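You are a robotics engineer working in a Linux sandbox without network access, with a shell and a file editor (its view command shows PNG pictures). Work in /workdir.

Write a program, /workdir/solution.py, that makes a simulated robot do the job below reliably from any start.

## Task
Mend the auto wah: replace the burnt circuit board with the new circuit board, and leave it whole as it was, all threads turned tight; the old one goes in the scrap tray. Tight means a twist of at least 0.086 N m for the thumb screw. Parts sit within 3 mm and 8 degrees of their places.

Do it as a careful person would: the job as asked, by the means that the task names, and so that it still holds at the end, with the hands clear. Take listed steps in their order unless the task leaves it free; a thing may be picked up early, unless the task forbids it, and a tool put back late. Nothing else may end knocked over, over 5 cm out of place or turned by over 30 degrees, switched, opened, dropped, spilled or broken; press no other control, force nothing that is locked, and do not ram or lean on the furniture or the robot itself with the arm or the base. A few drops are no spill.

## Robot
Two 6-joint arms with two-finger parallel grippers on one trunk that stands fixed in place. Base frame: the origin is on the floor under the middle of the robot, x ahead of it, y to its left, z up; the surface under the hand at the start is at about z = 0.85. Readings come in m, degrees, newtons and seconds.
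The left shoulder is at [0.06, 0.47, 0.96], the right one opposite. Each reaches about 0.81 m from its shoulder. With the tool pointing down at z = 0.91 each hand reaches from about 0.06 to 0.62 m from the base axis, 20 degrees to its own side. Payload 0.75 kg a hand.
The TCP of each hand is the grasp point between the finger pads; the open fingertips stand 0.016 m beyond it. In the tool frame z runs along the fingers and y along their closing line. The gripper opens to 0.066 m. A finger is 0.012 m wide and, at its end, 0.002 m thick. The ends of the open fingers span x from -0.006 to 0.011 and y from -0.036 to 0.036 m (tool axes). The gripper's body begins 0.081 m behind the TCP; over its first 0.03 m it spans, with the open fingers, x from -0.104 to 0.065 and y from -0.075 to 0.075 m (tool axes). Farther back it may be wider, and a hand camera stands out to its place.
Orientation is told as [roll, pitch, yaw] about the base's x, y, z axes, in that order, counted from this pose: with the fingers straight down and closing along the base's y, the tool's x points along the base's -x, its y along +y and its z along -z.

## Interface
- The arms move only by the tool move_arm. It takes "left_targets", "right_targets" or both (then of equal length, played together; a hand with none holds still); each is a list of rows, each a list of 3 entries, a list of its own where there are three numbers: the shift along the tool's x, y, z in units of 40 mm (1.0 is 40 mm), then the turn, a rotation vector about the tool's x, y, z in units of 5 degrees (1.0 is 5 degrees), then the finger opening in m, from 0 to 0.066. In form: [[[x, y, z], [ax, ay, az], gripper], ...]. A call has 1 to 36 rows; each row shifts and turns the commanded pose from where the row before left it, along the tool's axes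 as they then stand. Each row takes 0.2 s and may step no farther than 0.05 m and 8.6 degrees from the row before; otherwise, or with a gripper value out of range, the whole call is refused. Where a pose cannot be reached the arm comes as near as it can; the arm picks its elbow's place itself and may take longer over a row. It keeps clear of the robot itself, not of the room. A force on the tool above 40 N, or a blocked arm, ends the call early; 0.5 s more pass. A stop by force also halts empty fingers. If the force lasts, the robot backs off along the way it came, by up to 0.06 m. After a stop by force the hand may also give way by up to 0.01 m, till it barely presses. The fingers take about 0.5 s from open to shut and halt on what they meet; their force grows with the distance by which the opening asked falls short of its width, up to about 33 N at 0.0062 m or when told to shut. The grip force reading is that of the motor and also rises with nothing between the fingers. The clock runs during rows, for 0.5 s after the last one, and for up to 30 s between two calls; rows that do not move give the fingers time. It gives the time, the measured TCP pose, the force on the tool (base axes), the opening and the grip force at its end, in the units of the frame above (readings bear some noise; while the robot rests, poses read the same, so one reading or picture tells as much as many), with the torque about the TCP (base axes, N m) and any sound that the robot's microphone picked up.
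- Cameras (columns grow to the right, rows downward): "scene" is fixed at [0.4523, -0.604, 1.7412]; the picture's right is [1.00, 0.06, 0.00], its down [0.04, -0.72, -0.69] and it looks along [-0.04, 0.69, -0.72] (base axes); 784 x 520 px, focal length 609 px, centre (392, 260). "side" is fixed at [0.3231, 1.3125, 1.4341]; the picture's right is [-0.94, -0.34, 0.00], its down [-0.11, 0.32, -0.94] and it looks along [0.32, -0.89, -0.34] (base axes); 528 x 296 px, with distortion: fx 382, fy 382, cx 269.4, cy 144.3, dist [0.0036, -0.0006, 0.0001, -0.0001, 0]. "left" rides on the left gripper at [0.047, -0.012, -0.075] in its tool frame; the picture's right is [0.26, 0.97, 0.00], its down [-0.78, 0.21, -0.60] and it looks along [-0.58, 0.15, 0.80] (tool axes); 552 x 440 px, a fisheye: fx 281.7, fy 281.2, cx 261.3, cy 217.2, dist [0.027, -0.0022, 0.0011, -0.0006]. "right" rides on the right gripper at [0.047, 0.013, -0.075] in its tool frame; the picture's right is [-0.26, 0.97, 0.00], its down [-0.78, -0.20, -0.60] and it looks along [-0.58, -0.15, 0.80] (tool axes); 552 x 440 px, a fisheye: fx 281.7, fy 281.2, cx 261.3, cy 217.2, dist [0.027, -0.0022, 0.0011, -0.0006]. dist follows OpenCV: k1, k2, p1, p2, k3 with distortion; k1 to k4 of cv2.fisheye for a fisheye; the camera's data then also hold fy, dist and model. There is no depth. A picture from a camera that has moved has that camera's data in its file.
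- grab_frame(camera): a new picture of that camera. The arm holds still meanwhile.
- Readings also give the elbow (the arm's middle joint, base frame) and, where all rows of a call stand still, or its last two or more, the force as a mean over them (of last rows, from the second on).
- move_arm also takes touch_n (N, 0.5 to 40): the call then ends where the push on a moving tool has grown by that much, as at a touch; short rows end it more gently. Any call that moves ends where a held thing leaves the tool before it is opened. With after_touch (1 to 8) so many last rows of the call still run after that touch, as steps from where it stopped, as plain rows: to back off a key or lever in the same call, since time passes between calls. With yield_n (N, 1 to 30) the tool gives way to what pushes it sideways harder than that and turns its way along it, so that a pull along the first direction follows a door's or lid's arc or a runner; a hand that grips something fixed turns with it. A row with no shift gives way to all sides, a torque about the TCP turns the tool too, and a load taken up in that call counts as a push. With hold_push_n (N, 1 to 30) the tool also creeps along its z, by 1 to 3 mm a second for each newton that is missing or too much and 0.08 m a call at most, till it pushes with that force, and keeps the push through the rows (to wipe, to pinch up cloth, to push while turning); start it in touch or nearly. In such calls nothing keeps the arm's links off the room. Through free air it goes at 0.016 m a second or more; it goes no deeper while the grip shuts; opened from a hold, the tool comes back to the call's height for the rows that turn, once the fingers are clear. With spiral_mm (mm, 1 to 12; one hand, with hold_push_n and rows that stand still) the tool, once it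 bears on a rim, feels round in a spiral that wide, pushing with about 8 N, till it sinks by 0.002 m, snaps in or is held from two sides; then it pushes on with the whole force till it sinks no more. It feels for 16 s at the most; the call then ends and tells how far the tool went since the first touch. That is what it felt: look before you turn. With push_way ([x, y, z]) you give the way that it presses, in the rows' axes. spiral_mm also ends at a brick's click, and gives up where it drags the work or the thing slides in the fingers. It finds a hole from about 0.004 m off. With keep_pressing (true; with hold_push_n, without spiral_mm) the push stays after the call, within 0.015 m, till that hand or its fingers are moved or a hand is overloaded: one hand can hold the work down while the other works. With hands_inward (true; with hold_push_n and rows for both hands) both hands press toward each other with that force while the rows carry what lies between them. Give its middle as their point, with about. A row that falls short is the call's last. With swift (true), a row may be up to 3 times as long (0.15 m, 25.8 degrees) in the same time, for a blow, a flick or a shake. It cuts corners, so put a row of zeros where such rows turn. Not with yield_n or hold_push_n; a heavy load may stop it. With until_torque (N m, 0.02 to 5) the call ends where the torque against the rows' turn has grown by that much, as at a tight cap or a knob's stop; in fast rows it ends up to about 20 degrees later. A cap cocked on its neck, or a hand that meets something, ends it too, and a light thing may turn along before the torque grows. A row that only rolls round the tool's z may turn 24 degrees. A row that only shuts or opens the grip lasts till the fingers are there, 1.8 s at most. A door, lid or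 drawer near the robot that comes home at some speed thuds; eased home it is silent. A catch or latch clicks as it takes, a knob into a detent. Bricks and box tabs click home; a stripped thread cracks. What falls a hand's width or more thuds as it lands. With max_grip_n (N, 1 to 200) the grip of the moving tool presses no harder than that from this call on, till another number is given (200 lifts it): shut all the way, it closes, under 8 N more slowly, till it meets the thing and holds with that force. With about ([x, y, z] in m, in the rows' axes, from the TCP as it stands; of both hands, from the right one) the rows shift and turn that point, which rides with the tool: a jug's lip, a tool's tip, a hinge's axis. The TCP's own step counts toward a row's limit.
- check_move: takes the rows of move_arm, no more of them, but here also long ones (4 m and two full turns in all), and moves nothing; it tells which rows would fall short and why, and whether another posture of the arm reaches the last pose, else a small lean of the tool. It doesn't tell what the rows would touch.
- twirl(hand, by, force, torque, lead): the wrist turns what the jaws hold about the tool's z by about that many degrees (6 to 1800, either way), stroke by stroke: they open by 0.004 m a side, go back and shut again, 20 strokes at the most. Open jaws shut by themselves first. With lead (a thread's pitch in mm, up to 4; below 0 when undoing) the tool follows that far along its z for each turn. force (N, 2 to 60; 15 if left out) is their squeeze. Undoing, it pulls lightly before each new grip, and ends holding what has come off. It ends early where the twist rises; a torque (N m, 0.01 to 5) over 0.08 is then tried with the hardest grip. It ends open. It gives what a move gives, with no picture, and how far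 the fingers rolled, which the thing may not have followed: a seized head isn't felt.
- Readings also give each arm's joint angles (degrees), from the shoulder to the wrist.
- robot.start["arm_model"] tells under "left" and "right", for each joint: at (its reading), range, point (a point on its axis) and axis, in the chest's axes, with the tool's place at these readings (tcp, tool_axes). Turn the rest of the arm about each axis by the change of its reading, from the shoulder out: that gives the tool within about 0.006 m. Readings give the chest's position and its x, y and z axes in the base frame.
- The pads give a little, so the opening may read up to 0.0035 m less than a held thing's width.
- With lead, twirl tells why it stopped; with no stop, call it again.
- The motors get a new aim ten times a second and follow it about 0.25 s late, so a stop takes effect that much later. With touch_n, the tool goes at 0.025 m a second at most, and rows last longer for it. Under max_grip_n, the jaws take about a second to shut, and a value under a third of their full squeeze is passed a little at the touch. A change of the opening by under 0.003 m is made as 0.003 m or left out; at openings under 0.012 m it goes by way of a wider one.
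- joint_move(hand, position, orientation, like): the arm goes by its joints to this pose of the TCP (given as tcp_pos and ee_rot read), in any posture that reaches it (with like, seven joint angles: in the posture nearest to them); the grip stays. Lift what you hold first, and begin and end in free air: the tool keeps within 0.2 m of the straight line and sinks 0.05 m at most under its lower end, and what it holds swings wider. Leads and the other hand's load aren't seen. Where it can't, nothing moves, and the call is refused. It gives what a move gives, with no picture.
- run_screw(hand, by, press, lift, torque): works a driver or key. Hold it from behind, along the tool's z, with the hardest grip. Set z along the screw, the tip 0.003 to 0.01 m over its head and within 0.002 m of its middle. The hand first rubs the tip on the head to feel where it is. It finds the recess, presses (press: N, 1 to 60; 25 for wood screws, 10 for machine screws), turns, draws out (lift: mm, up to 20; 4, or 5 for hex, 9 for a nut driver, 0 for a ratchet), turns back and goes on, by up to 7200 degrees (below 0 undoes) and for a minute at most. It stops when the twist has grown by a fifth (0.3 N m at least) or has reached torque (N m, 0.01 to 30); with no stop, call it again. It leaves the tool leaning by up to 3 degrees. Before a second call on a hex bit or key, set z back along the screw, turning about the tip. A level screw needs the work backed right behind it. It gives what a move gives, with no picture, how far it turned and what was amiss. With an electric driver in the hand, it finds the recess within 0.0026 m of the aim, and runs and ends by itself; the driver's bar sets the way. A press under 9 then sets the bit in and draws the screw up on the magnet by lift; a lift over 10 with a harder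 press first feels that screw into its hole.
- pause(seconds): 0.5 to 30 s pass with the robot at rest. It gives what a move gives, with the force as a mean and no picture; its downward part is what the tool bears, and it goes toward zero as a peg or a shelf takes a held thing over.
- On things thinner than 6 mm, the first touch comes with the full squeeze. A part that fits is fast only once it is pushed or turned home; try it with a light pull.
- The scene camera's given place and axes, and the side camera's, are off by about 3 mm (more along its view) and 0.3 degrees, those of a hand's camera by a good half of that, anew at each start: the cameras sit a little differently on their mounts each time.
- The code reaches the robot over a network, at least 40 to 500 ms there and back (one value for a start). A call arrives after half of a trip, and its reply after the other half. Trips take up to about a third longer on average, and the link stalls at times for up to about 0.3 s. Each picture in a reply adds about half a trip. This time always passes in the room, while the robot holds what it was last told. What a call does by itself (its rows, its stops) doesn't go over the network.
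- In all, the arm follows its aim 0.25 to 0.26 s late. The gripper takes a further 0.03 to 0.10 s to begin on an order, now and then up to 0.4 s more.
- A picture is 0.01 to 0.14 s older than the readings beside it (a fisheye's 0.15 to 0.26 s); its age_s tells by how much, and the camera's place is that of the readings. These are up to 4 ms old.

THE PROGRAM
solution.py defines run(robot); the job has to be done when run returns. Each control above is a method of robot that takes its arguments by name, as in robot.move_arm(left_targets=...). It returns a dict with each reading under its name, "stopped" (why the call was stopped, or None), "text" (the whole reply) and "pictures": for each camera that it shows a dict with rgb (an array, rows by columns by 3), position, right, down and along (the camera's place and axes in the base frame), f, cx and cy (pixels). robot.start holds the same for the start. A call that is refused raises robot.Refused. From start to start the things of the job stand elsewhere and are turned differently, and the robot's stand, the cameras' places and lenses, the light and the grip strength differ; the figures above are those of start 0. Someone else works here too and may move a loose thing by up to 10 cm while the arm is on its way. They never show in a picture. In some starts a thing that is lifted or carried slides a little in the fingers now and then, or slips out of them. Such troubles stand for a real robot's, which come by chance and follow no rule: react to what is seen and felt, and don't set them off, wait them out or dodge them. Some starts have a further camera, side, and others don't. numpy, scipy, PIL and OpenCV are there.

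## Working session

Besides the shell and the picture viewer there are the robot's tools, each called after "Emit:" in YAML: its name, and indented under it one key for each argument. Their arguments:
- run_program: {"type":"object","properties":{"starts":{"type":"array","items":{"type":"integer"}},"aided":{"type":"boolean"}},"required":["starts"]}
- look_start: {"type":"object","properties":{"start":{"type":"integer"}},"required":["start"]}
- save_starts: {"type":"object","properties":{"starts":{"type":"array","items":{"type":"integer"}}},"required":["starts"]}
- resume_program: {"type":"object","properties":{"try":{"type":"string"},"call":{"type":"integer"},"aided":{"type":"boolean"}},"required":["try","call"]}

Start 0 reads:
clock: 0.0
left_tcp_pos: [0.306, 0.1775, 1.1143]
left_ee_rot: [0.6, 0.7, -0.2]
left_wrist_force: [0.6, 0.0, 0.0]
left_ft_torque: [0.05, -0.04, -0.03]
left_finger_gap: 0.066
left_grip_force: 0.0
left_joint angles: [49.9, 6.2, 0.0, 71.8, 0.2, 102.9, 49.7]
left_elbow: [0.1189, 0.3998, 1.2522]
right_tcp_pos: [0.2784, -0.0779, 1.0869]
right_ee_rot: [-0.7, 0.4, 0.2]
right_wrist_force: [-0.1, 0.0, 0.3]
right_ft_torque: [-0.02, 0.02, -0.05]
right_finger_gap: 0.066
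right_grip_force: 0.0
right_joint angles: [60.9, 20.1, 0.0, 57.4, 0.0, 103.4, 60.6]
right_elbow: [0.137, -0.331, 1.2208]
chest position: [-0.0001, -0.0001, 0.96]
chest axes: [[1.0, -0.0002, 0.0], [0.0002, 1.0, 0.0], [0.0, 0.0, 1.0]]
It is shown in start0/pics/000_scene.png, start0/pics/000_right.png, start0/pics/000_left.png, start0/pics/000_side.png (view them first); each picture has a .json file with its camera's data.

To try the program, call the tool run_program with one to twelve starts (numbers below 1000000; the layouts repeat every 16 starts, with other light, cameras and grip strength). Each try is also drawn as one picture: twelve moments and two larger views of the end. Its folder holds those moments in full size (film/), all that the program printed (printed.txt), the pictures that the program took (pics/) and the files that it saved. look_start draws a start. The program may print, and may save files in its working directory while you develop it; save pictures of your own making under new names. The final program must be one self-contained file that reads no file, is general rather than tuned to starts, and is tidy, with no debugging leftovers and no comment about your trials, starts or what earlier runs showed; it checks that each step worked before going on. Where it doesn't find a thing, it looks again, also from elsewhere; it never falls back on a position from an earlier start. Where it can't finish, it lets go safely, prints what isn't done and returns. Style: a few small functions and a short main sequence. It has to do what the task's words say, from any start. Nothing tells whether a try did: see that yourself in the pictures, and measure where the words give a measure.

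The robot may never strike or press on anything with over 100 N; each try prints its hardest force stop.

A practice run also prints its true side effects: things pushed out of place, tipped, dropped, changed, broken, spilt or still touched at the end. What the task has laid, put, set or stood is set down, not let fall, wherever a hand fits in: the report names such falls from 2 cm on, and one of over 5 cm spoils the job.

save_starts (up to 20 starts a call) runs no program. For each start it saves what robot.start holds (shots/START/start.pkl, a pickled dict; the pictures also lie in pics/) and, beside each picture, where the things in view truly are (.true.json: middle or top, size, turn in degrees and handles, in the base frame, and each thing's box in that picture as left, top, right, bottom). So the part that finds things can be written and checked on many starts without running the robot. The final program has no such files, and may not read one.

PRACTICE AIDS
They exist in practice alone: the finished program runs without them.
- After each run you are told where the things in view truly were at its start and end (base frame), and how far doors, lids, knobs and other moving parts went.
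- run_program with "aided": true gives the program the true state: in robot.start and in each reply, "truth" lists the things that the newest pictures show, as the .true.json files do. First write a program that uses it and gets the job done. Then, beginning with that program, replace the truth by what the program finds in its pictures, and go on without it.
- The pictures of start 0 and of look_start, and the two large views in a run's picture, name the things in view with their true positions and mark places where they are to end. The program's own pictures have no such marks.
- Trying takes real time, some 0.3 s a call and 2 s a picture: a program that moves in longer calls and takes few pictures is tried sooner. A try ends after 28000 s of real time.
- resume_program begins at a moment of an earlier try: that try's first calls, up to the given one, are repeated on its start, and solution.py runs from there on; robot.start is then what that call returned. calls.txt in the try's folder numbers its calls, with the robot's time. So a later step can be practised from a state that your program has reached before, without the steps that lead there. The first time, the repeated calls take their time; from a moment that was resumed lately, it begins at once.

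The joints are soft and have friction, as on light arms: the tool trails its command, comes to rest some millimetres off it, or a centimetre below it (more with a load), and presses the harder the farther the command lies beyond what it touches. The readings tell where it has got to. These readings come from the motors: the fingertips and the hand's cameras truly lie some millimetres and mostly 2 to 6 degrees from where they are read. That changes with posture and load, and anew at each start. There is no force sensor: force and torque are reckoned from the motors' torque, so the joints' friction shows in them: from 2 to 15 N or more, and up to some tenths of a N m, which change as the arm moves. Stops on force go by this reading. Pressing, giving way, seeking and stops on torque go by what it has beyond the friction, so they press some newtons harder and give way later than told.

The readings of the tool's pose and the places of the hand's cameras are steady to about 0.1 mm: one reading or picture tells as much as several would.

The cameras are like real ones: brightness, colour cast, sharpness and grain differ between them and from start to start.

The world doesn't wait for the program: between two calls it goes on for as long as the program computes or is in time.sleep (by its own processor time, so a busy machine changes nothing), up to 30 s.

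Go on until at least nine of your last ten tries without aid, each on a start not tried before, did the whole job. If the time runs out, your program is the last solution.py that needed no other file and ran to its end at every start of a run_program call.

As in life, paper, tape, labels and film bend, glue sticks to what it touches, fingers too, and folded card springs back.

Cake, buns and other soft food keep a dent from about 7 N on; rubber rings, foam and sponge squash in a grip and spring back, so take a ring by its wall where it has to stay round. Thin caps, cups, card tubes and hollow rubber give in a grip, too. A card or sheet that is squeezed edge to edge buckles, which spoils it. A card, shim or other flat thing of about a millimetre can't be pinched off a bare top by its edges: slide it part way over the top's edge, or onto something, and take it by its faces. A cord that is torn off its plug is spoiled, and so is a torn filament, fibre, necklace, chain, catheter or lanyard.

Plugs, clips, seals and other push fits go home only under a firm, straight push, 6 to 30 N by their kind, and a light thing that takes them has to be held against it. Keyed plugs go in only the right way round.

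```bash
cd /workdir; ls -laR . | head -60; cat start0/pics/*.json; python3 -c "import numpy, scipy, cv2, PIL; print(numpy.__version__, scipy.__version__, cv2.__version__, PIL.__version__)"; nproc; free -g
```

```text
.:
total 16
drwxr-xr-x  4 agent agent 4096 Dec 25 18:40 .
drwxr-xr-x 22 root  root  4096 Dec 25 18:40 ..
drwxr-xr-x  2 agent agent 4096 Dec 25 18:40 pics
drwxr-xr-x  3 agent agent 4096 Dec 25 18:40 start0

./pics:
total 8
drwxr-xr-x 2 agent agent 4096 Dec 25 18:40 .
drwxr-xr-x 4 agent agent 4096 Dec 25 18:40 ..

./start0:
total 12
drwxr-xr-x 3 agent agent 4096 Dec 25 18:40 .
drwxr-xr-x 4 agent agent 4096 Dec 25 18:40 ..
drwxr-xr-x 2 agent agent 4096 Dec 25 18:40 pics

./start0/pics:
total 1672
drwxr-xr-x 2 agent agent   4096 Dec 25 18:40 .
drwxr-xr-x 3 agent agent   4096 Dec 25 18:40 ..
-rw-r--r-- 1 agent agent    272 Jan  1  1970 000_left.json
-rw-r--r-- 1 agent agent 354765 Jan  1  1970 000_left.png
-rw-r--r-- 1 agent agent    277 Jan  1  1970 000_right.json
-rw-r--r-- 1 agent agent 344965 Jan  1  1970 000_right.png
-rw-r--r-- 1 agent agent    194 Jan  1  1970 000_scene.json
-rw-r--r-- 1 agent agent 734905 Jan  1  1970 000_scene.png
-rw-r--r-- 1 agent agent    278 Jan  1  1970 000_side.json
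-rw-r--r-- 1 agent agent 244582 Jan  1  1970 000_side.png
{"position": [0.2589, 0.1641, 1.1903], "right": [-0.2541, 0.9671, 0.0129], "down": [0.7827, 0.1978, 0.5902], "along": [0.5681, 0.16, -0.8072], "f": 281.7, "cx": 261.3, "cy": 217.2, "fy": 281.2, "dist": [0.027, -0.0022, 0.0011, -0.0006], "model": "fisheye", "age_s": 0.201}{"position": [0.2317, -0.0651, 1.1622], "right": [0.2513, 0.9678, -0.0145], "down": [0.7805, -0.1939, 0.5943], "along": [0.5723, -0.1606, -0.8041], "f": 281.7, "cx": 261.3, "cy": 217.2, "fy": 281.2, "dist": [0.027, -0.0022, 0.0011, -0.0006], "model": "fisheye", "age_s": 0.241}{"position": [0.4523, -0.604, 1.7412], "right": [0.9982, 0.0608, 0.0], "down": [0.044, -0.7225, -0.69], "along": [-0.0419, 0.6887, -0.7238], "f": 609.2, "cx": 392.0, "cy": 260.0, "age_s": 0.098}{"position": [0.3231, 1.3125, 1.4341], "right": [-0.9411, -0.3382, 0.0], "down": [-0.1149, 0.3196, -0.9406], "along": [0.3181, -0.8851, -0.3396], "f": 382.0, "cx": 269.4, "cy": 144.3, "fy": 382.0, "dist": [0.0036, -0.0006, 0.0001, -0.0001, 0], "model": "radial", "age_s": 0.117}2.3.5 1.16.1 4.12.0 12.3.0
2
               total        used        free      shared  buff/cache   available
Mem:               3           0           3           0           0           3
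Swap:              0           0           0
```

View /workdir/start0/pics/000_scene.png

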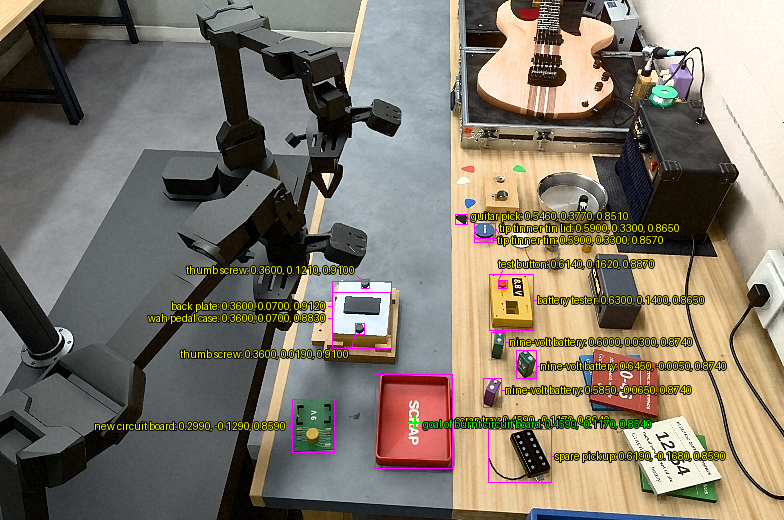

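View /workdir/start0/pics/000_right.png

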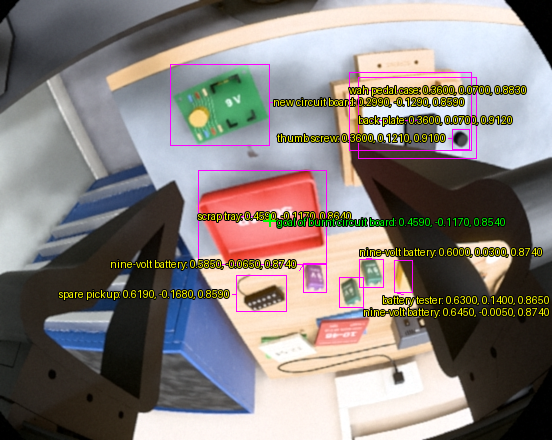

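View /workdir/start0/pics/000_left.png

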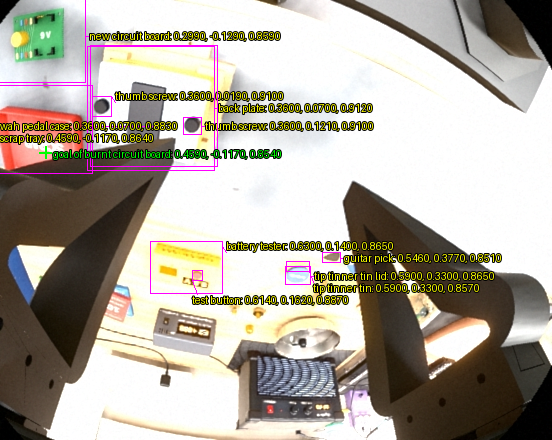

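View /workdir/start0/pics/000_side.png

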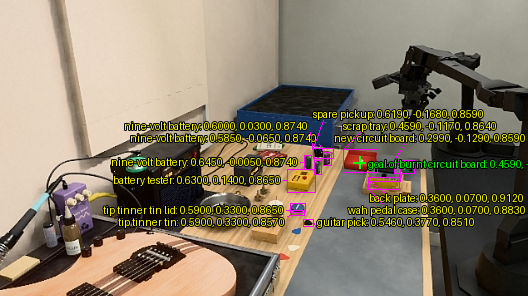

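Emit:
save_starts:
  starts: [0,1,2,3,4,5,6,7,8,9,10,11,12,13,14,15]

```text
shots/0: start.pkl, pics/000_scene.true.json, pics/000_right.true.json, pics/000_left.true.json, pics/000_side.true.json
shots/1: start.pkl, pics/000_scene.true.json, pics/000_right.true.json, pics/000_left.true.json, pics/000_side.true.json
shots/2: start.pkl, pics/000_scene.true.json, pics/000_right.true.json, pics/000_left.true.json, pics/000_side.true.json
shots/3: start.pkl, pics/000_scene.true.json, pics/000_right.true.json, pics/000_left.true.json, pics/000_side.true.json
shots/4: start.pkl, pics/000_scene.true.json, pics/000_right.true.json, pics/000_left.true.json, pics/000_side.true.json
shots/5: start.pkl, pics/000_scene.true.json, pics/000_right.true.json, pics/000_left.true.json, pics/000_side.true.json
shots/6: start.pkl, pics/000_scene.true.json, pics/000_right.true.json, pics/000_left.true.json, pics/000_side.true.json
shots/7: start.pkl, pics/000_scene.true.json, pics/000_right.true.json, pics/000_left.true.json, pics/000_side.true.json
shots/8: start.pkl, pics/000_scene.true.json, pics/000_right.true.json, pics/000_left.true.json, pics/000_side.true.json
shots/9: start.pkl, pics/000_scene.true.json, pics/000_right.true.json, pics/000_left.true.json, pics/000_side.true.json
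shots/10: start.pkl, pics/000_scene.true.json, pics/000_right.true.json, pics/000_left.true.json, pics/000_side.true.json
shots/11: start.pkl, pics/000_scene.true.json, pics/000_right.true.json, pics/000_left.true.json, pics/000_side.true.json
shots/12: start.pkl, pics/000_scene.true.json, pics/000_right.true.json, pics/000_left.true.json, pics/000_side.true.json
shots/13: start.pkl, pics/000_scene.true.json, pics/000_right.true.json, pics/000_left.true.json, pics/000_side.true.json
shots/14: start.pkl, pics/000_scene.true.json, pics/000_right.true.json, pics/000_left.true.json, pics/000_side.true.json
shots/15: start.pkl, pics/000_scene.true.json, pics/000_right.true.json, pics/000_left.true.json, pics/000_side.true.json
```

```bash
cd /workdir; ls shots/0 shots/0/pics; cat shots/0/pics/000_scene.true.json; echo; python3 -c "
import pickle
s=pickle.load(open('shots/0/start.pkl','rb'))
for k,v in s.items():
    if k=='pictures':
        for c,p in v.items(): print(c,{a:(b.shape if a=='rgb' else b) for a,b in p.items()})
    else: print(k,':',v)
"
```

```text
shots/0:
pics
start.pkl

shots/0/pics:
000_left.json
000_left.png
000_left.true.json
000_right.json
000_right.png
000_right.true.json
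000_scene.json
000_scene.png
000_scene.true.json
000_side.json
000_side.png
000_side.true.json
{"time_s": 0.0, "things": [{"name": "new circuit board", "centre": [0.299, -0.129, 0.859], "size": [0.09, 0.066, 0.018], "yaw": 97.0, "tilt": 0, "foot_top_z": [0.85, 0.868], "box": [292, 399, 334, 452]}, {"name": "back plate", "centre": [0.36, 0.07, 0.912], "size": [0.119, 0.094, 0.014], "yaw": -90.0, "tilt": 0, "foot_top_z": [0.905, 0.919], "box": [332, 281, 391, 337]}, {"name": "thumb screw", "centre": [0.36, 0.121, 0.91], "size": [0.016, 0.016, 0.022], "yaw": -90.0, "tilt": 0, "foot_top_z": [0.899, 0.92], "box": [361, 279, 369, 288]}, {"name": "thumb screw", "centre": [0.36, 0.019, 0.91], "size": [0.016, 0.016, 0.022], "yaw": -90.0, "tilt": 0, "foot_top_z": [0.899, 0.92], "box": [355, 323, 364, 334]}, {"name": "wah scrap", "top": [0.459, -0.117, 0.854], "size": [0.144, 0.109], "yaw": -89.0}, {"name": "wah pedal case", "centre": [0.36, 0.07, 0.883], "size": [0.119, 0.094, 0.05], "yaw": -90.0, "tilt": 0, "foot_top_z": [0.858, 0.908], "box": [332, 292, 391, 348]}, {"name": "scrap tray", "centre": [0.459, -0.117, 0.864], "size": [0.15, 0.115, 0.028], "yaw": -89.0, "tilt": 0, "foot_top_z": [0.85, 0.878], "box": [375, 374, 452, 468]}, {"name": "nine-volt battery", "centre": [0.585, -0.065, 0.874], "size": [0.026, 0.017, 0.048], "yaw": -117.0, "tilt": 0, "foot_top_z": [0.85, 0.898], "box": [483, 378, 501, 407]}, {"name": "test button", "centre": [0.614, 0.162, 0.887], "handles": [[0.614, 0.162, 0.89]], "moves": "slides", "axis": [0.0, 0.0, -1.0], "now": -0.0, "shut_open": [0.0, 0.004], "box": [498, 280, 507, 288]}, {"name": "nine-volt battery", "centre": [0.6, 0.03, 0.874], "size": [0.026, 0.017, 0.048], "yaw": -98.0, "tilt": 0, "foot_top_z": [0.85, 0.898], "box": [491, 332, 505, 359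]}, {"name": "tip tinner tin lid", "centre": [0.59, 0.33, 0.865], "size": [0.044, 0.043, 0.006], "yaw": -90.0, "tilt": 0, "foot_top_z": [0.862, 0.868], "box": [474, 223, 495, 238]}, {"name": "guitar pick", "centre": [0.546, 0.377, 0.851], "size": [0.025, 0.032, 0.002], "yaw": 21.0, "tilt": 0, "foot_top_z": [0.85, 0.851], "box": [455, 214, 467, 224]}, {"name": "battery tester", "centre": [0.63, 0.14, 0.865], "size": [0.11, 0.07, 0.03], "yaw": -90.0, "tilt": 0, "foot_top_z": [0.85, 0.88], "box": [489, 274, 533, 330]}, {"name": "tip tinner tin", "centre": [0.59, 0.33, 0.857], "size": [0.04, 0.039, 0.014], "yaw": -90.0, "tilt": 0, "foot_top_z": [0.85, 0.864], "box": [474, 233, 493, 242]}, {"name": "nine-volt battery", "centre": [0.645, -0.005, 0.874], "size": [0.026, 0.017, 0.048], "yaw": -56.0, "tilt": 0, "foot_top_z": [0.85, 0.898], "box": [516, 350, 536, 378]}, {"name": "spare pickup", "centre": [0.619, -0.168, 0.859], "size": [0.084, 0.083, 0.019], "yaw": -70.0, "tilt": 1, "foot_top_z": [0.849, 0.869], "box": [488, 429, 551, 482]}]}
stopped : None
text : clock: 0.0
left_tcp_pos: [0.306, 0.1775, 1.1143]
left_ee_rot: [0.6, 0.7, -0.2]
left_wrist_force: [0.6, 0.0, 0.0]
left_ft_torque: [0.05, -0.04, -0.03]
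left_finger_gap: 0.066
left_grip_force: 0.0
left_joint angles: [49.9, 6.2, 0.0, 71.8, 0.2, 102.9, 49.7]
left_elbow: [0.1189, 0.3998, 1.2522]
right_tcp_pos: [0.2784, -0.0779, 1.0869]
right_ee_rot: [-0.7, 0.4, 0.2]
right_wrist_force: [-0.1, 0.0, 0.3]
right_ft_torque: [-0.02, 0.02, -0.05]
right_finger_gap: 0.066
right_grip_force: 0.0
right_joint angles: [60.9, 20.1, 0.0, 57.4, 0.0, 103.4, 60.6]
right_elbow: [0.137, -0.331, 1.2208]
chest position: [-0.0001, -0.0001, 0.96]
chest axes: [[1.0, -0.0002, 0.0], [0.0002, 1.0, 0.0], [0.0, 0.0, 1.0]]
clock : 0.0
left_tcp_pos : [0.306, 0.1775, 1.1143]
left_ee_rot : [0.6, 0.7, -0.2]
left_wrist_force : [0.6, 0.0, 0.0]
left_ft_torque : [0.05, -0.04, -0.03]
left_finger_gap : 0.066
left_grip_force : 0.0
left_joint angles : [49.9, 6.2, 0.0, 71.8, 0.2, 102.9, 49.7]
left_elbow : [0.1189, 0.3998, 1.2522]
right_tcp_pos : [0.2784, -0.0779, 1.0869]
right_ee_rot : [-0.7, 0.4, 0.2]
right_wrist_force : [-0.1, 0.0, 0.3]
right_ft_torque : [-0.02, 0.02, -0.05]
right_finger_gap : 0.066
right_grip_force : 0.0
right_joint angles : [60.9, 20.1, 0.0, 57.4, 0.0, 103.4, 60.6]
right_elbow : [0.137, -0.331, 1.2208]
chest position : [-0.0001, -0.0001, 0.96]
chest axes : [[1.0, -0.0002, 0.0], [0.0002, 1.0, 0.0], [0.0, 0.0, 1.0]]
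scene {'position': array([ 0.4523, -0.604 ,  1.7412]), 'right': array([0.9982, 0.0608, 0.    ]), 'down': array([ 0.044 , -0.7225, -0.69  ]), 'along': array([-0.0419,  0.6887, -0.7238]), 'f': 609.2, 'cx': 392.0, 'cy': 260.0, 'age_s': 0.098, 'rgb': (520, 784, 3)}
right {'position': array([ 0.2317, -0.0651,  1.1622]), 'right': array([ 0.2513,  0.9678, -0.0145]), 'down': array([ 0.7805, -0.1939,  0.5943]), 'along': array([ 0.5723, -0.1606, -0.8041]), 'f': 281.7, 'cx': 261.3, 'cy': 217.2, 'fy': 281.2, 'dist': array([ 0.027 , -0.0022,  0.0011, -0.0006]), 'model': 'fisheye', 'age_s': 0.241, 'rgb': (440, 552, 3)}
left {'position': array([0.2589, 0.1641, 1.1903]), 'right': array([-0.2541,  0.9671,  0.0129]), 'down': array([0.7827, 0.1978, 0.5902]), 'along': array([ 0.5681,  0.16  , -0.8072]), 'f': 281.7, 'cx': 261.3, 'cy': 217.2, 'fy': 281.2, 'dist': array([ 0.027 , -0.0022,  0.0011, -0.0006]), 'model': 'fisheye', 'age_s': 0.201, 'rgb': (440, 552, 3)}
side {'position': array([0.3231, 1.3125, 1.4341]), 'right': array([-0.9411, -0.3382,  0.    ]), 'down': array([-0.1149,  0.3196, -0.9406]), 'along': array([ 0.3181, -0.8851, -0.3396]), 'f': 382.0, 'cx': 269.4, 'cy': 144.3, 'fy': 382.0, 'dist': array([ 0.0036, -0.0006,  0.0001, -0.0001,  0.    ]), 'model': 'radial', 'age_s': 0.117, 'rgb': (296, 528, 3)}
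arm_model : {'left': {'at': [49.88, 6.24, 0.0, 71.76, 0.16, 102.9, 49.7], 'range': [[-175.0, 175.0], [-104.0, 70.0], [0.0, 0.0], [2.0, 178.0], [-175.0, 175.0], [-105.0, 126.0], [-175.0, 175.0]], 'point': [[0.06, 0.47, -0.048], [0.06, 0.47, 0.0], [0.06, 0.47, 0.0], [0.1191, 0.3998, 0.2918], [0.2452, 0.2502, 0.3333], [0.3082, 0.1754, 0.3541], [0.307, 0.1765, 0.2494]], 'axis': [[0.0, 0.0, -1.0], [0.7647, 0.6444, 0.0], [0.0, 0.0, 0.0], [0.7647, 0.6444, 0.0], [-0.6303, 0.748, -0.2079], [0.765, 0.644, -0.0027], [0.0122, -0.0103, 0.9999]], 'slides': [False, False, False, False, False, False, False], 'tcp': [0.3059, 0.1775, 0.1544], 'tool_axes': [[-0.9999, 0.0029, 0.0114], [0.003, 0.9999, 0.0102], [-0.0114, 0.0103, -0.9999]]}, 'right': {'at': [60.9, 20.09, 0.0, 57.37, 0.02, 103.41, 60.64], 'range': [[-175.0, 175.0], [-104.0, 70.0], [0.0, 0.0], [2.0, 178.0], [-175.0, 175.0], [-105.0, 126.0], [-175.0, 175.0]], 'point': [[0.06, -0.47, -0.0481], [0.06, -0.47, 0.0], [0.06, -0.47, 0.0], [0.1373, -0.3311, 0.2613], [0.2323, -0.1605, 0.3047], [0.2797, -0.0752, 0.3264], [0.2789, -0.0766, 0.2217]], 'axis': [[0.0, 0.0, 1.0], [-0.8738, 0.4863, 0.0], [0.0, 0.0, 0.0], [-0.8738, 0.4863, 0.0], [0.4747, 0.8529, 0.2171], [-0.8738, 0.4863, 0.0003], [-0.0076, -0.0131, -0.9999]], 'slides': [False, False, False, False, False, False, False], 'tcp': [0.2783, -0.0778, 0.1267], 'tool_axes': [[-1.0, -0.0038, 0.0069], [-0.0039, 0.9999, -0.0131], [-0.0068, -0.0131, -0.9999]]}}
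```

```bash
cd /workdir; mkdir -p dev; cat > dev/lay.py <<'E'
import json,pickle
from PIL import Image
ims=[]
for s in range(16):
    t=json.load(open(f'shots/{s}/pics/000_scene.true.json'))['things']
    st=pickle.load(open(f'shots/{s}/start.pkl','rb'))
    print(s,'cams',list(st['pictures']),'scene',st['pictures']['scene']['position'],st['pictures']['scene']['f'],'L',st['left_tcp_pos'],'R',st['right_tcp_pos'], 'chest',st['chest position'], st['arm_model']['left']['point'][1])
    for x in t:
        if any(k in x['name'] for k in ['board','plate','screw','case','scrap tray']):
            print('    ',x['name'],x.get('centre'),x.get('size'),x.get('yaw'),x.get('foot_top_z'))
    ims.append(Image.fromarray(st['pictures']['scene']['rgb']))
for k in range(4):
    W=Image.new('RGB',(784*2,520*2))
    for i in range(4): W.paste(ims[k*4+i],((i%2)*784,(i//2)*520))
    W.save(f'dev/scenes{k}.png')
E
python3 dev/lay.py
```

```text
0 cams ['scene', 'right', 'left', 'side'] scene [ 0.4523 -0.604   1.7412] 609.2 L [0.306, 0.1775, 1.1143] R [0.2784, -0.0779, 1.0869] chest [-0.0001, -0.0001, 0.96] [0.06, 0.47, 0.0]
     new circuit board [0.299, -0.129, 0.859] [0.09, 0.066, 0.018] 97.0 [0.85, 0.868]
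     back plate [0.36, 0.07, 0.912] [0.119, 0.094, 0.014] -90.0 [0.905, 0.919]
     thumb screw [0.36, 0.121, 0.91] [0.016, 0.016, 0.022] -90.0 [0.899, 0.92]
     thumb screw [0.36, 0.019, 0.91] [0.016, 0.016, 0.022] -90.0 [0.899, 0.92]
     wah pedal case [0.36, 0.07, 0.883] [0.119, 0.094, 0.05] -90.0 [0.858, 0.908]
     scrap tray [0.459, -0.117, 0.864] [0.15, 0.115, 0.028] -89.0 [0.85, 0.878]
1 cams ['scene', 'right', 'left', 'side'] scene [0.7992 1.1232 1.8376] 541.5 L [0.2968, 0.1931, 1.0879] R [0.2814, -0.0632, 1.1117] chest [0.0, 0.0, 0.9598] [0.06, 0.47, 0.0]
     new circuit board [0.356, -0.087, 0.859] [0.09, 0.066, 0.018] -4.0 [0.85, 0.868]
     back plate [0.41, 0.12, 0.912] [0.119, 0.094, 0.014] -90.0 [0.905, 0.919]
     thumb screw [0.41, 0.171, 0.91] [0.016, 0.016, 0.022] -90.0 [0.899, 0.92]
     thumb screw [0.41, 0.069, 0.91] [0.016, 0.016, 0.022] -90.0 [0.899, 0.92]
     wah pedal case [0.41, 0.12, 0.883] [0.119, 0.094, 0.05] -90.0 [0.858, 0.908]
     scrap tray [0.502, -0.07, 0.864] [0.15, 0.115, 0.028] -92.0 [0.85, 0.878]
2 cams ['scene', 'right', 'left', 'side'] scene [ 0.5269 -0.7248  1.4818] 714.3 L [0.2984, 0.1891, 1.1275] R [0.2854, -0.0443, 1.0864] chest [-0.0002, 0.0001, 0.96] [0.06, 0.47, 0.0]
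     new circuit board [0.304, -0.069, 0.859] [0.09, 0.066, 0.018] 29.0 [0.85, 0.868]
     back plate [0.36, 0.12, 0.912] [0.119, 0.094, 0.014] -90.0 [0.905, 0.919]
     thumb screw [0.36, 0.171, 0.91] [0.016, 0.016, 0.022] -90.0 [0.899, 0.92]
     thumb screw [0.36, 0.069, 0.91] [0.016, 0.016, 0.022] -90.0 [0.899, 0.92]
     wah pedal case [0.36, 0.12, 0.883] [0.119, 0.094, 0.05] -90.0 [0.858, 0.908]
     scrap tray [0.453, -0.093, 0.864] [0.15, 0.115, 0.028] -86.0 [0.85, 0.878]
3 cams ['scene', 'right', 'left', 'side'] scene [ 0.3388 -0.784   1.3272] 714.3 L [0.2667, 0.1124, 1.0872] R [0.2762, -0.0848, 1.1157] chest [0.0, -0.0001, 0.96] [0.06, 0.47, 0.0]
     new circuit board [0.289, -0.105, 0.859] [0.09, 0.066, 0.018] -79.0 [0.85, 0.868]
     back plate [0.36, 0.07, 0.912] [0.119, 0.094, 0.014] -90.0 [0.905, 0.919]
     thumb screw [0.36, 0.121, 0.91] [0.016, 0.016, 0.022] -90.0 [0.899, 0.92]
     thumb screw [0.36, 0.019, 0.91] [0.016, 0.016, 0.022] -90.0 [0.899, 0.92]
     wah pedal case [0.36, 0.07, 0.883] [0.119, 0.094, 0.05] -90.0 [0.858, 0.908]
     scrap tray [0.434, -0.112, 0.864] [0.15, 0.115, 0.028] -72.0 [0.85, 0.878]
4 cams ['scene', 'right', 'left', 'side'] scene [ 0.7096 -0.4455  1.8373] 614.6 L [0.3071, 0.1747, 1.0874] R [0.2782, -0.0749, 1.0866] chest [-0.0001, -0.0, 0.9599] [0.06, 0.47, 0.0]
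     new circuit board [0.355, -0.049, 0.859] [0.09, 0.066, 0.018] -111.0 [0.85, 0.868]
     back plate [0.41, 0.12, 0.912] [0.119, 0.094, 0.014] -90.0 [0.905, 0.919]
     thumb screw [0.41, 0.171, 0.91] [0.016, 0.016, 0.022] -90.0 [0.899, 0.92]
     thumb screw [0.41, 0.069, 0.91] [0.016, 0.016, 0.022] -90.0 [0.899, 0.92]
     wah pedal case [0.41, 0.12, 0.883] [0.119, 0.094, 0.05] -90.0 [0.858, 0.908]
     scrap tray [0.5, -0.072, 0.864] [0.15, 0.115, 0.028] -81.0 [0.85, 0.878]
5 cams ['scene', 'right', 'left', 'side'] scene [ 0.504  -0.4932  1.9051] 536.3 L [0.2718, 0.0982, 1.0868] R [0.3007, -0.1861, 1.0879] chest [0.0001, -0.0001, 0.96] [0.06, 0.47, 0.0]
     new circuit board [0.354, -0.148, 0.859] [0.09, 0.066, 0.018] 75.0 [0.85, 0.868]
     back plate [0.41, 0.02, 0.912] [0.119, 0.094, 0.014] -90.0 [0.905, 0.919]
     thumb screw [0.41, 0.071, 0.91] [0.016, 0.016, 0.022] -90.0 [0.899, 0.92]
     thumb screw [0.41, -0.031, 0.91] [0.016, 0.016, 0.022] -90.0 [0.899, 0.92]
     wah pedal case [0.41, 0.02, 0.883] [0.119, 0.094, 0.05] -90.0 [0.858, 0.908]
     scrap tray [0.506, -0.189, 0.864] [0.15, 0.115, 0.028] -81.0 [0.85, 0.878]
6 cams ['scene', 'right', 'left', 'side'] scene [ 0.857  -0.6327  1.7797] 522.5 L [0.281, 0.0675, 1.0866] R [0.3944, -0.321, 1.0884] chest [-0.0001, -0.0, 0.96] [0.06, 0.47, 0.0]
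     new circuit board [0.285, -0.26, 0.859] [0.09, 0.066, 0.018] 69.0 [0.85, 0.868]
     back plate [0.36, -0.03, 0.912] [0.119, 0.094, 0.014] -90.0 [0.905, 0.919]
     thumb screw [0.36, 0.021, 0.91] [0.016, 0.016, 0.022] -90.0 [0.899, 0.92]
     thumb screw [0.36, -0.081, 0.91] [0.016, 0.016, 0.022] -90.0 [0.899, 0.92]
     wah pedal case [0.36, -0.03, 0.883] [0.119, 0.094, 0.05] -90.0 [0.858, 0.908]
     scrap tray [0.455, -0.208, 0.864] [0.15, 0.115, 0.028] -90.0 [0.85, 0.878]
7 cams ['scene', 'right', 'left', 'side'] scene [0.4751 1.3064 2.103 ] 714.3 L [0.2697, 0.103, 1.0874] R [0.2621, -0.1198, 1.1215] chest [-0.0, 0.0, 0.9602] [0.06, 0.47, 0.0]
     new circuit board [0.296, -0.168, 0.859] [0.09, 0.066, 0.018] -158.0 [0.85, 0.868]
     back plate [0.36, 0.07, 0.912] [0.119, 0.094, 0.014] -90.0 [0.905, 0.919]
     thumb screw [0.36, 0.121, 0.91] [0.016, 0.016, 0.022] -90.0 [0.899, 0.92]
     thumb screw [0.36, 0.019, 0.91] [0.016, 0.016, 0.022] -90.0 [0.899, 0.92]
     wah pedal case [0.36, 0.07, 0.883] [0.119, 0.094, 0.05] -90.0 [0.858, 0.908]
     scrap tray [0.443, -0.131, 0.864] [0.15, 0.115, 0.028] -88.0 [0.85, 0.878]
8 cams ['scene', 'right', 'left', 'side'] scene [ 0.5505 -0.6562  1.6348] 676.3 L [0.3361, 0.2481, 1.0877] R [0.2833, -0.0536, 1.086] chest [0.0001, 0.0001, 0.9601] [0.06, 0.47, 0.0]
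     new circuit board [0.28, -0.083, 0.859] [0.09, 0.066, 0.018] -85.0 [0.85, 0.868]
     back plate [0.36, 0.12, 0.912] [0.119, 0.094, 0.014] -90.0 [0.905, 0.919]
     thumb screw [0.36, 0.171, 0.91] [0.016, 0.016, 0.022] -90.0 [0.899, 0.92]
     thumb screw [0.36, 0.069, 0.91] [0.016, 0.016, 0.022] -90.0 [0.899, 0.92]
     wah pedal case [0.36, 0.12, 0.883] [0.119, 0.094, 0.05] -90.0 [0.858, 0.908]
     scrap tray [0.432, -0.071, 0.864] [0.15, 0.115, 0.028] -102.0 [0.85, 0.878]
9 cams ['scene', 'right', 'left', 'side'] scene [ 0.3597 -0.7187  1.3183] 714.3 L [0.3315, 0.2547, 1.0878] R [0.2875, -0.0274, 1.0858] chest [0.0002, -0.0, 0.96] [0.06, 0.47, 0.0]
     new circuit board [0.284, -0.008, 0.859] [0.09, 0.066, 0.018] -92.0 [0.85, 0.868]
     back plate [0.36, 0.17, 0.912] [0.119, 0.094, 0.014] -90.0 [0.905, 0.919]
     thumb screw [0.36, 0.221, 0.91] [0.016, 0.016, 0.022] -90.0 [0.899, 0.92]
     thumb screw [0.36, 0.119, 0.91] [0.016, 0.016, 0.022] -90.0 [0.899, 0.92]
     wah pedal case [0.36, 0.17, 0.883] [0.119, 0.094, 0.05] -90.0 [0.858, 0.908]
     scrap tray [0.422, -0.024, 0.864] [0.15, 0.115, 0.028] -95.0 [0.85, 0.878]
10 cams ['scene', 'right', 'left', 'side'] scene [ 0.4839 -0.6753  1.6929] 632.2 L [0.2764, 0.0844, 1.0866] R [0.3112, -0.1676, 1.0874] chest [-0.0001, -0.0002, 0.96] [0.06, 0.47, 0.0]
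     new circuit board [0.33, -0.184, 0.859] [0.09, 0.066, 0.018] -18.0 [0.85, 0.868]
     back plate [0.41, 0.02, 0.912] [0.119, 0.094, 0.014] -90.0 [0.905, 0.919]
     thumb screw [0.41, 0.071, 0.91] [0.016, 0.016, 0.022] -90.0 [0.899, 0.92]
     thumb screw [0.41, -0.031, 0.91] [0.016, 0.016, 0.022] -90.0 [0.899, 0.92]
     wah pedal case [0.41, 0.02, 0.883] [0.119, 0.094, 0.05] -90.0 [0.858, 0.908]
     scrap tray [0.51, -0.139, 0.864] [0.15, 0.115, 0.028] 98.0 [0.85, 0.878]
11 cams ['scene', 'right', 'left', 'side'] scene [ 0.7198 -0.5798  1.7538] 696.3 L [0.3776, 0.3164, 1.0877] R [0.2855, -0.0437, 1.0865] chest [0.0001, -0.0001, 0.96] [0.06, 0.47, 0.0]
     new circuit board [0.362, -0.09, 0.859] [0.09, 0.066, 0.018] 6.0 [0.85, 0.868]
     back plate [0.41, 0.17, 0.912] [0.119, 0.094, 0.014] -90.0 [0.905, 0.919]
     thumb screw [0.41, 0.221, 0.91] [0.016, 0.016, 0.022] -90.0 [0.899, 0.92]
     thumb screw [0.41, 0.119, 0.91] [0.016, 0.016, 0.022] -90.0 [0.899, 0.92]
     wah pedal case [0.41, 0.17, 0.883] [0.119, 0.094, 0.05] -90.0 [0.858, 0.908]
     scrap tray [0.477, 0.032, 0.864] [0.15, 0.115, 0.028] 178.0 [0.85, 0.878]
12 cams ['scene', 'right', 'left', 'side'] scene [ 0.8761 -0.6447  2.0932] 714.3 L [0.3327, 0.2535, 1.0875] R [0.285, -0.046, 1.0862] chest [0.0001, 0.0, 0.9601] [0.06, 0.47, 0.0]
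     new circuit board [0.339, 0.008, 0.859] [0.09, 0.066, 0.018] -106.0 [0.85, 0.868]
     back plate [0.41, 0.17, 0.912] [0.119, 0.094, 0.014] -90.0 [0.905, 0.919]
     thumb screw [0.41, 0.221, 0.91] [0.016, 0.016, 0.022] -90.0 [0.899, 0.92]
     thumb screw [0.41, 0.119, 0.91] [0.016, 0.016, 0.022] -90.0 [0.899, 0.92]
     wah pedal case [0.41, 0.17, 0.883] [0.119, 0.094, 0.05] -90.0 [0.858, 0.908]
     scrap tray [0.469, -0.051, 0.864] [0.15, 0.115, 0.028] -88.0 [0.85, 0.878]
13 cams ['scene', 'right', 'left', 'side'] scene [ 0.5093 -0.6272  1.8137] 573.4 L [0.2781, 0.0779, 1.0865] R [0.3083, -0.172, 1.0874] chest [0.0002, 0.0, 0.9601] [0.06, 0.47, 0.0]
     new circuit board [0.334, -0.168, 0.859] [0.09, 0.066, 0.018] 92.0 [0.85, 0.868]
     back plate [0.41, -0.03, 0.912] [0.119, 0.094, 0.014] -90.0 [0.905, 0.919]
     thumb screw [0.41, 0.021, 0.91] [0.016, 0.016, 0.022] -90.0 [0.899, 0.92]
     thumb screw [0.41, -0.081, 0.91] [0.016, 0.016, 0.022] -90.0 [0.899, 0.92]
     wah pedal case [0.41, -0.03, 0.883] [0.119, 0.094, 0.05] -90.0 [0.858, 0.908]
     scrap tray [0.497, -0.212, 0.864] [0.15, 0.115, 0.028] -78.0 [0.85, 0.878]
14 cams ['scene', 'right', 'left', 'side'] scene [ 0.718  -0.4778  1.8306] 605.3 L [0.3104, 0.1684, 1.0875] R [0.2863, -0.0369, 1.0864] chest [0.0, 0.0, 0.96] [0.06, 0.47, 0.0]
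     new circuit board [0.348, -0.027, 0.859] [0.09, 0.066, 0.018] 30.0 [0.85, 0.868]
     back plate [0.41, 0.12, 0.912] [0.119, 0.094, 0.014] -90.0 [0.905, 0.919]
     thumb screw [0.41, 0.171, 0.91] [0.016, 0.016, 0.022] -90.0 [0.899, 0.92]
     thumb screw [0.41, 0.069, 0.91] [0.016, 0.016, 0.022] -90.0 [0.899, 0.92]
     wah pedal case [0.41, 0.12, 0.883] [0.119, 0.094, 0.05] -90.0 [0.858, 0.908]
     scrap tray [0.51, -0.081, 0.864] [0.15, 0.115, 0.028] -120.0 [0.85, 0.878]
15 cams ['scene', 'right', 'left', 'side'] scene [ 0.9271 -0.5139  1.785 ] 532.5 L [0.2999, 0.1876, 1.0876] R [0.272, -0.0961, 1.1184] chest [0.0001, -0.0, 0.9601] [0.06, 0.47, 0.0]
     new circuit board [0.342, -0.089, 0.859] [0.09, 0.066, 0.018] -95.0 [0.85, 0.868]
     back plate [0.41, 0.07, 0.912] [0.119, 0.094, 0.014] -90.0 [0.905, 0.919]
     thumb screw [0.41, 0.121, 0.91] [0.016, 0.016, 0.022] -90.0 [0.899, 0.92]
     thumb screw [0.41, 0.019, 0.91] [0.016, 0.016, 0.022] -90.0 [0.899, 0.92]
     wah pedal case [0.41, 0.07, 0.883] [0.119, 0.094, 0.05] -90.0 [0.858, 0.908]
     scrap tray [0.465, -0.144, 0.864] [0.15, 0.115, 0.028] -86.0 [0.85, 0.878]
```

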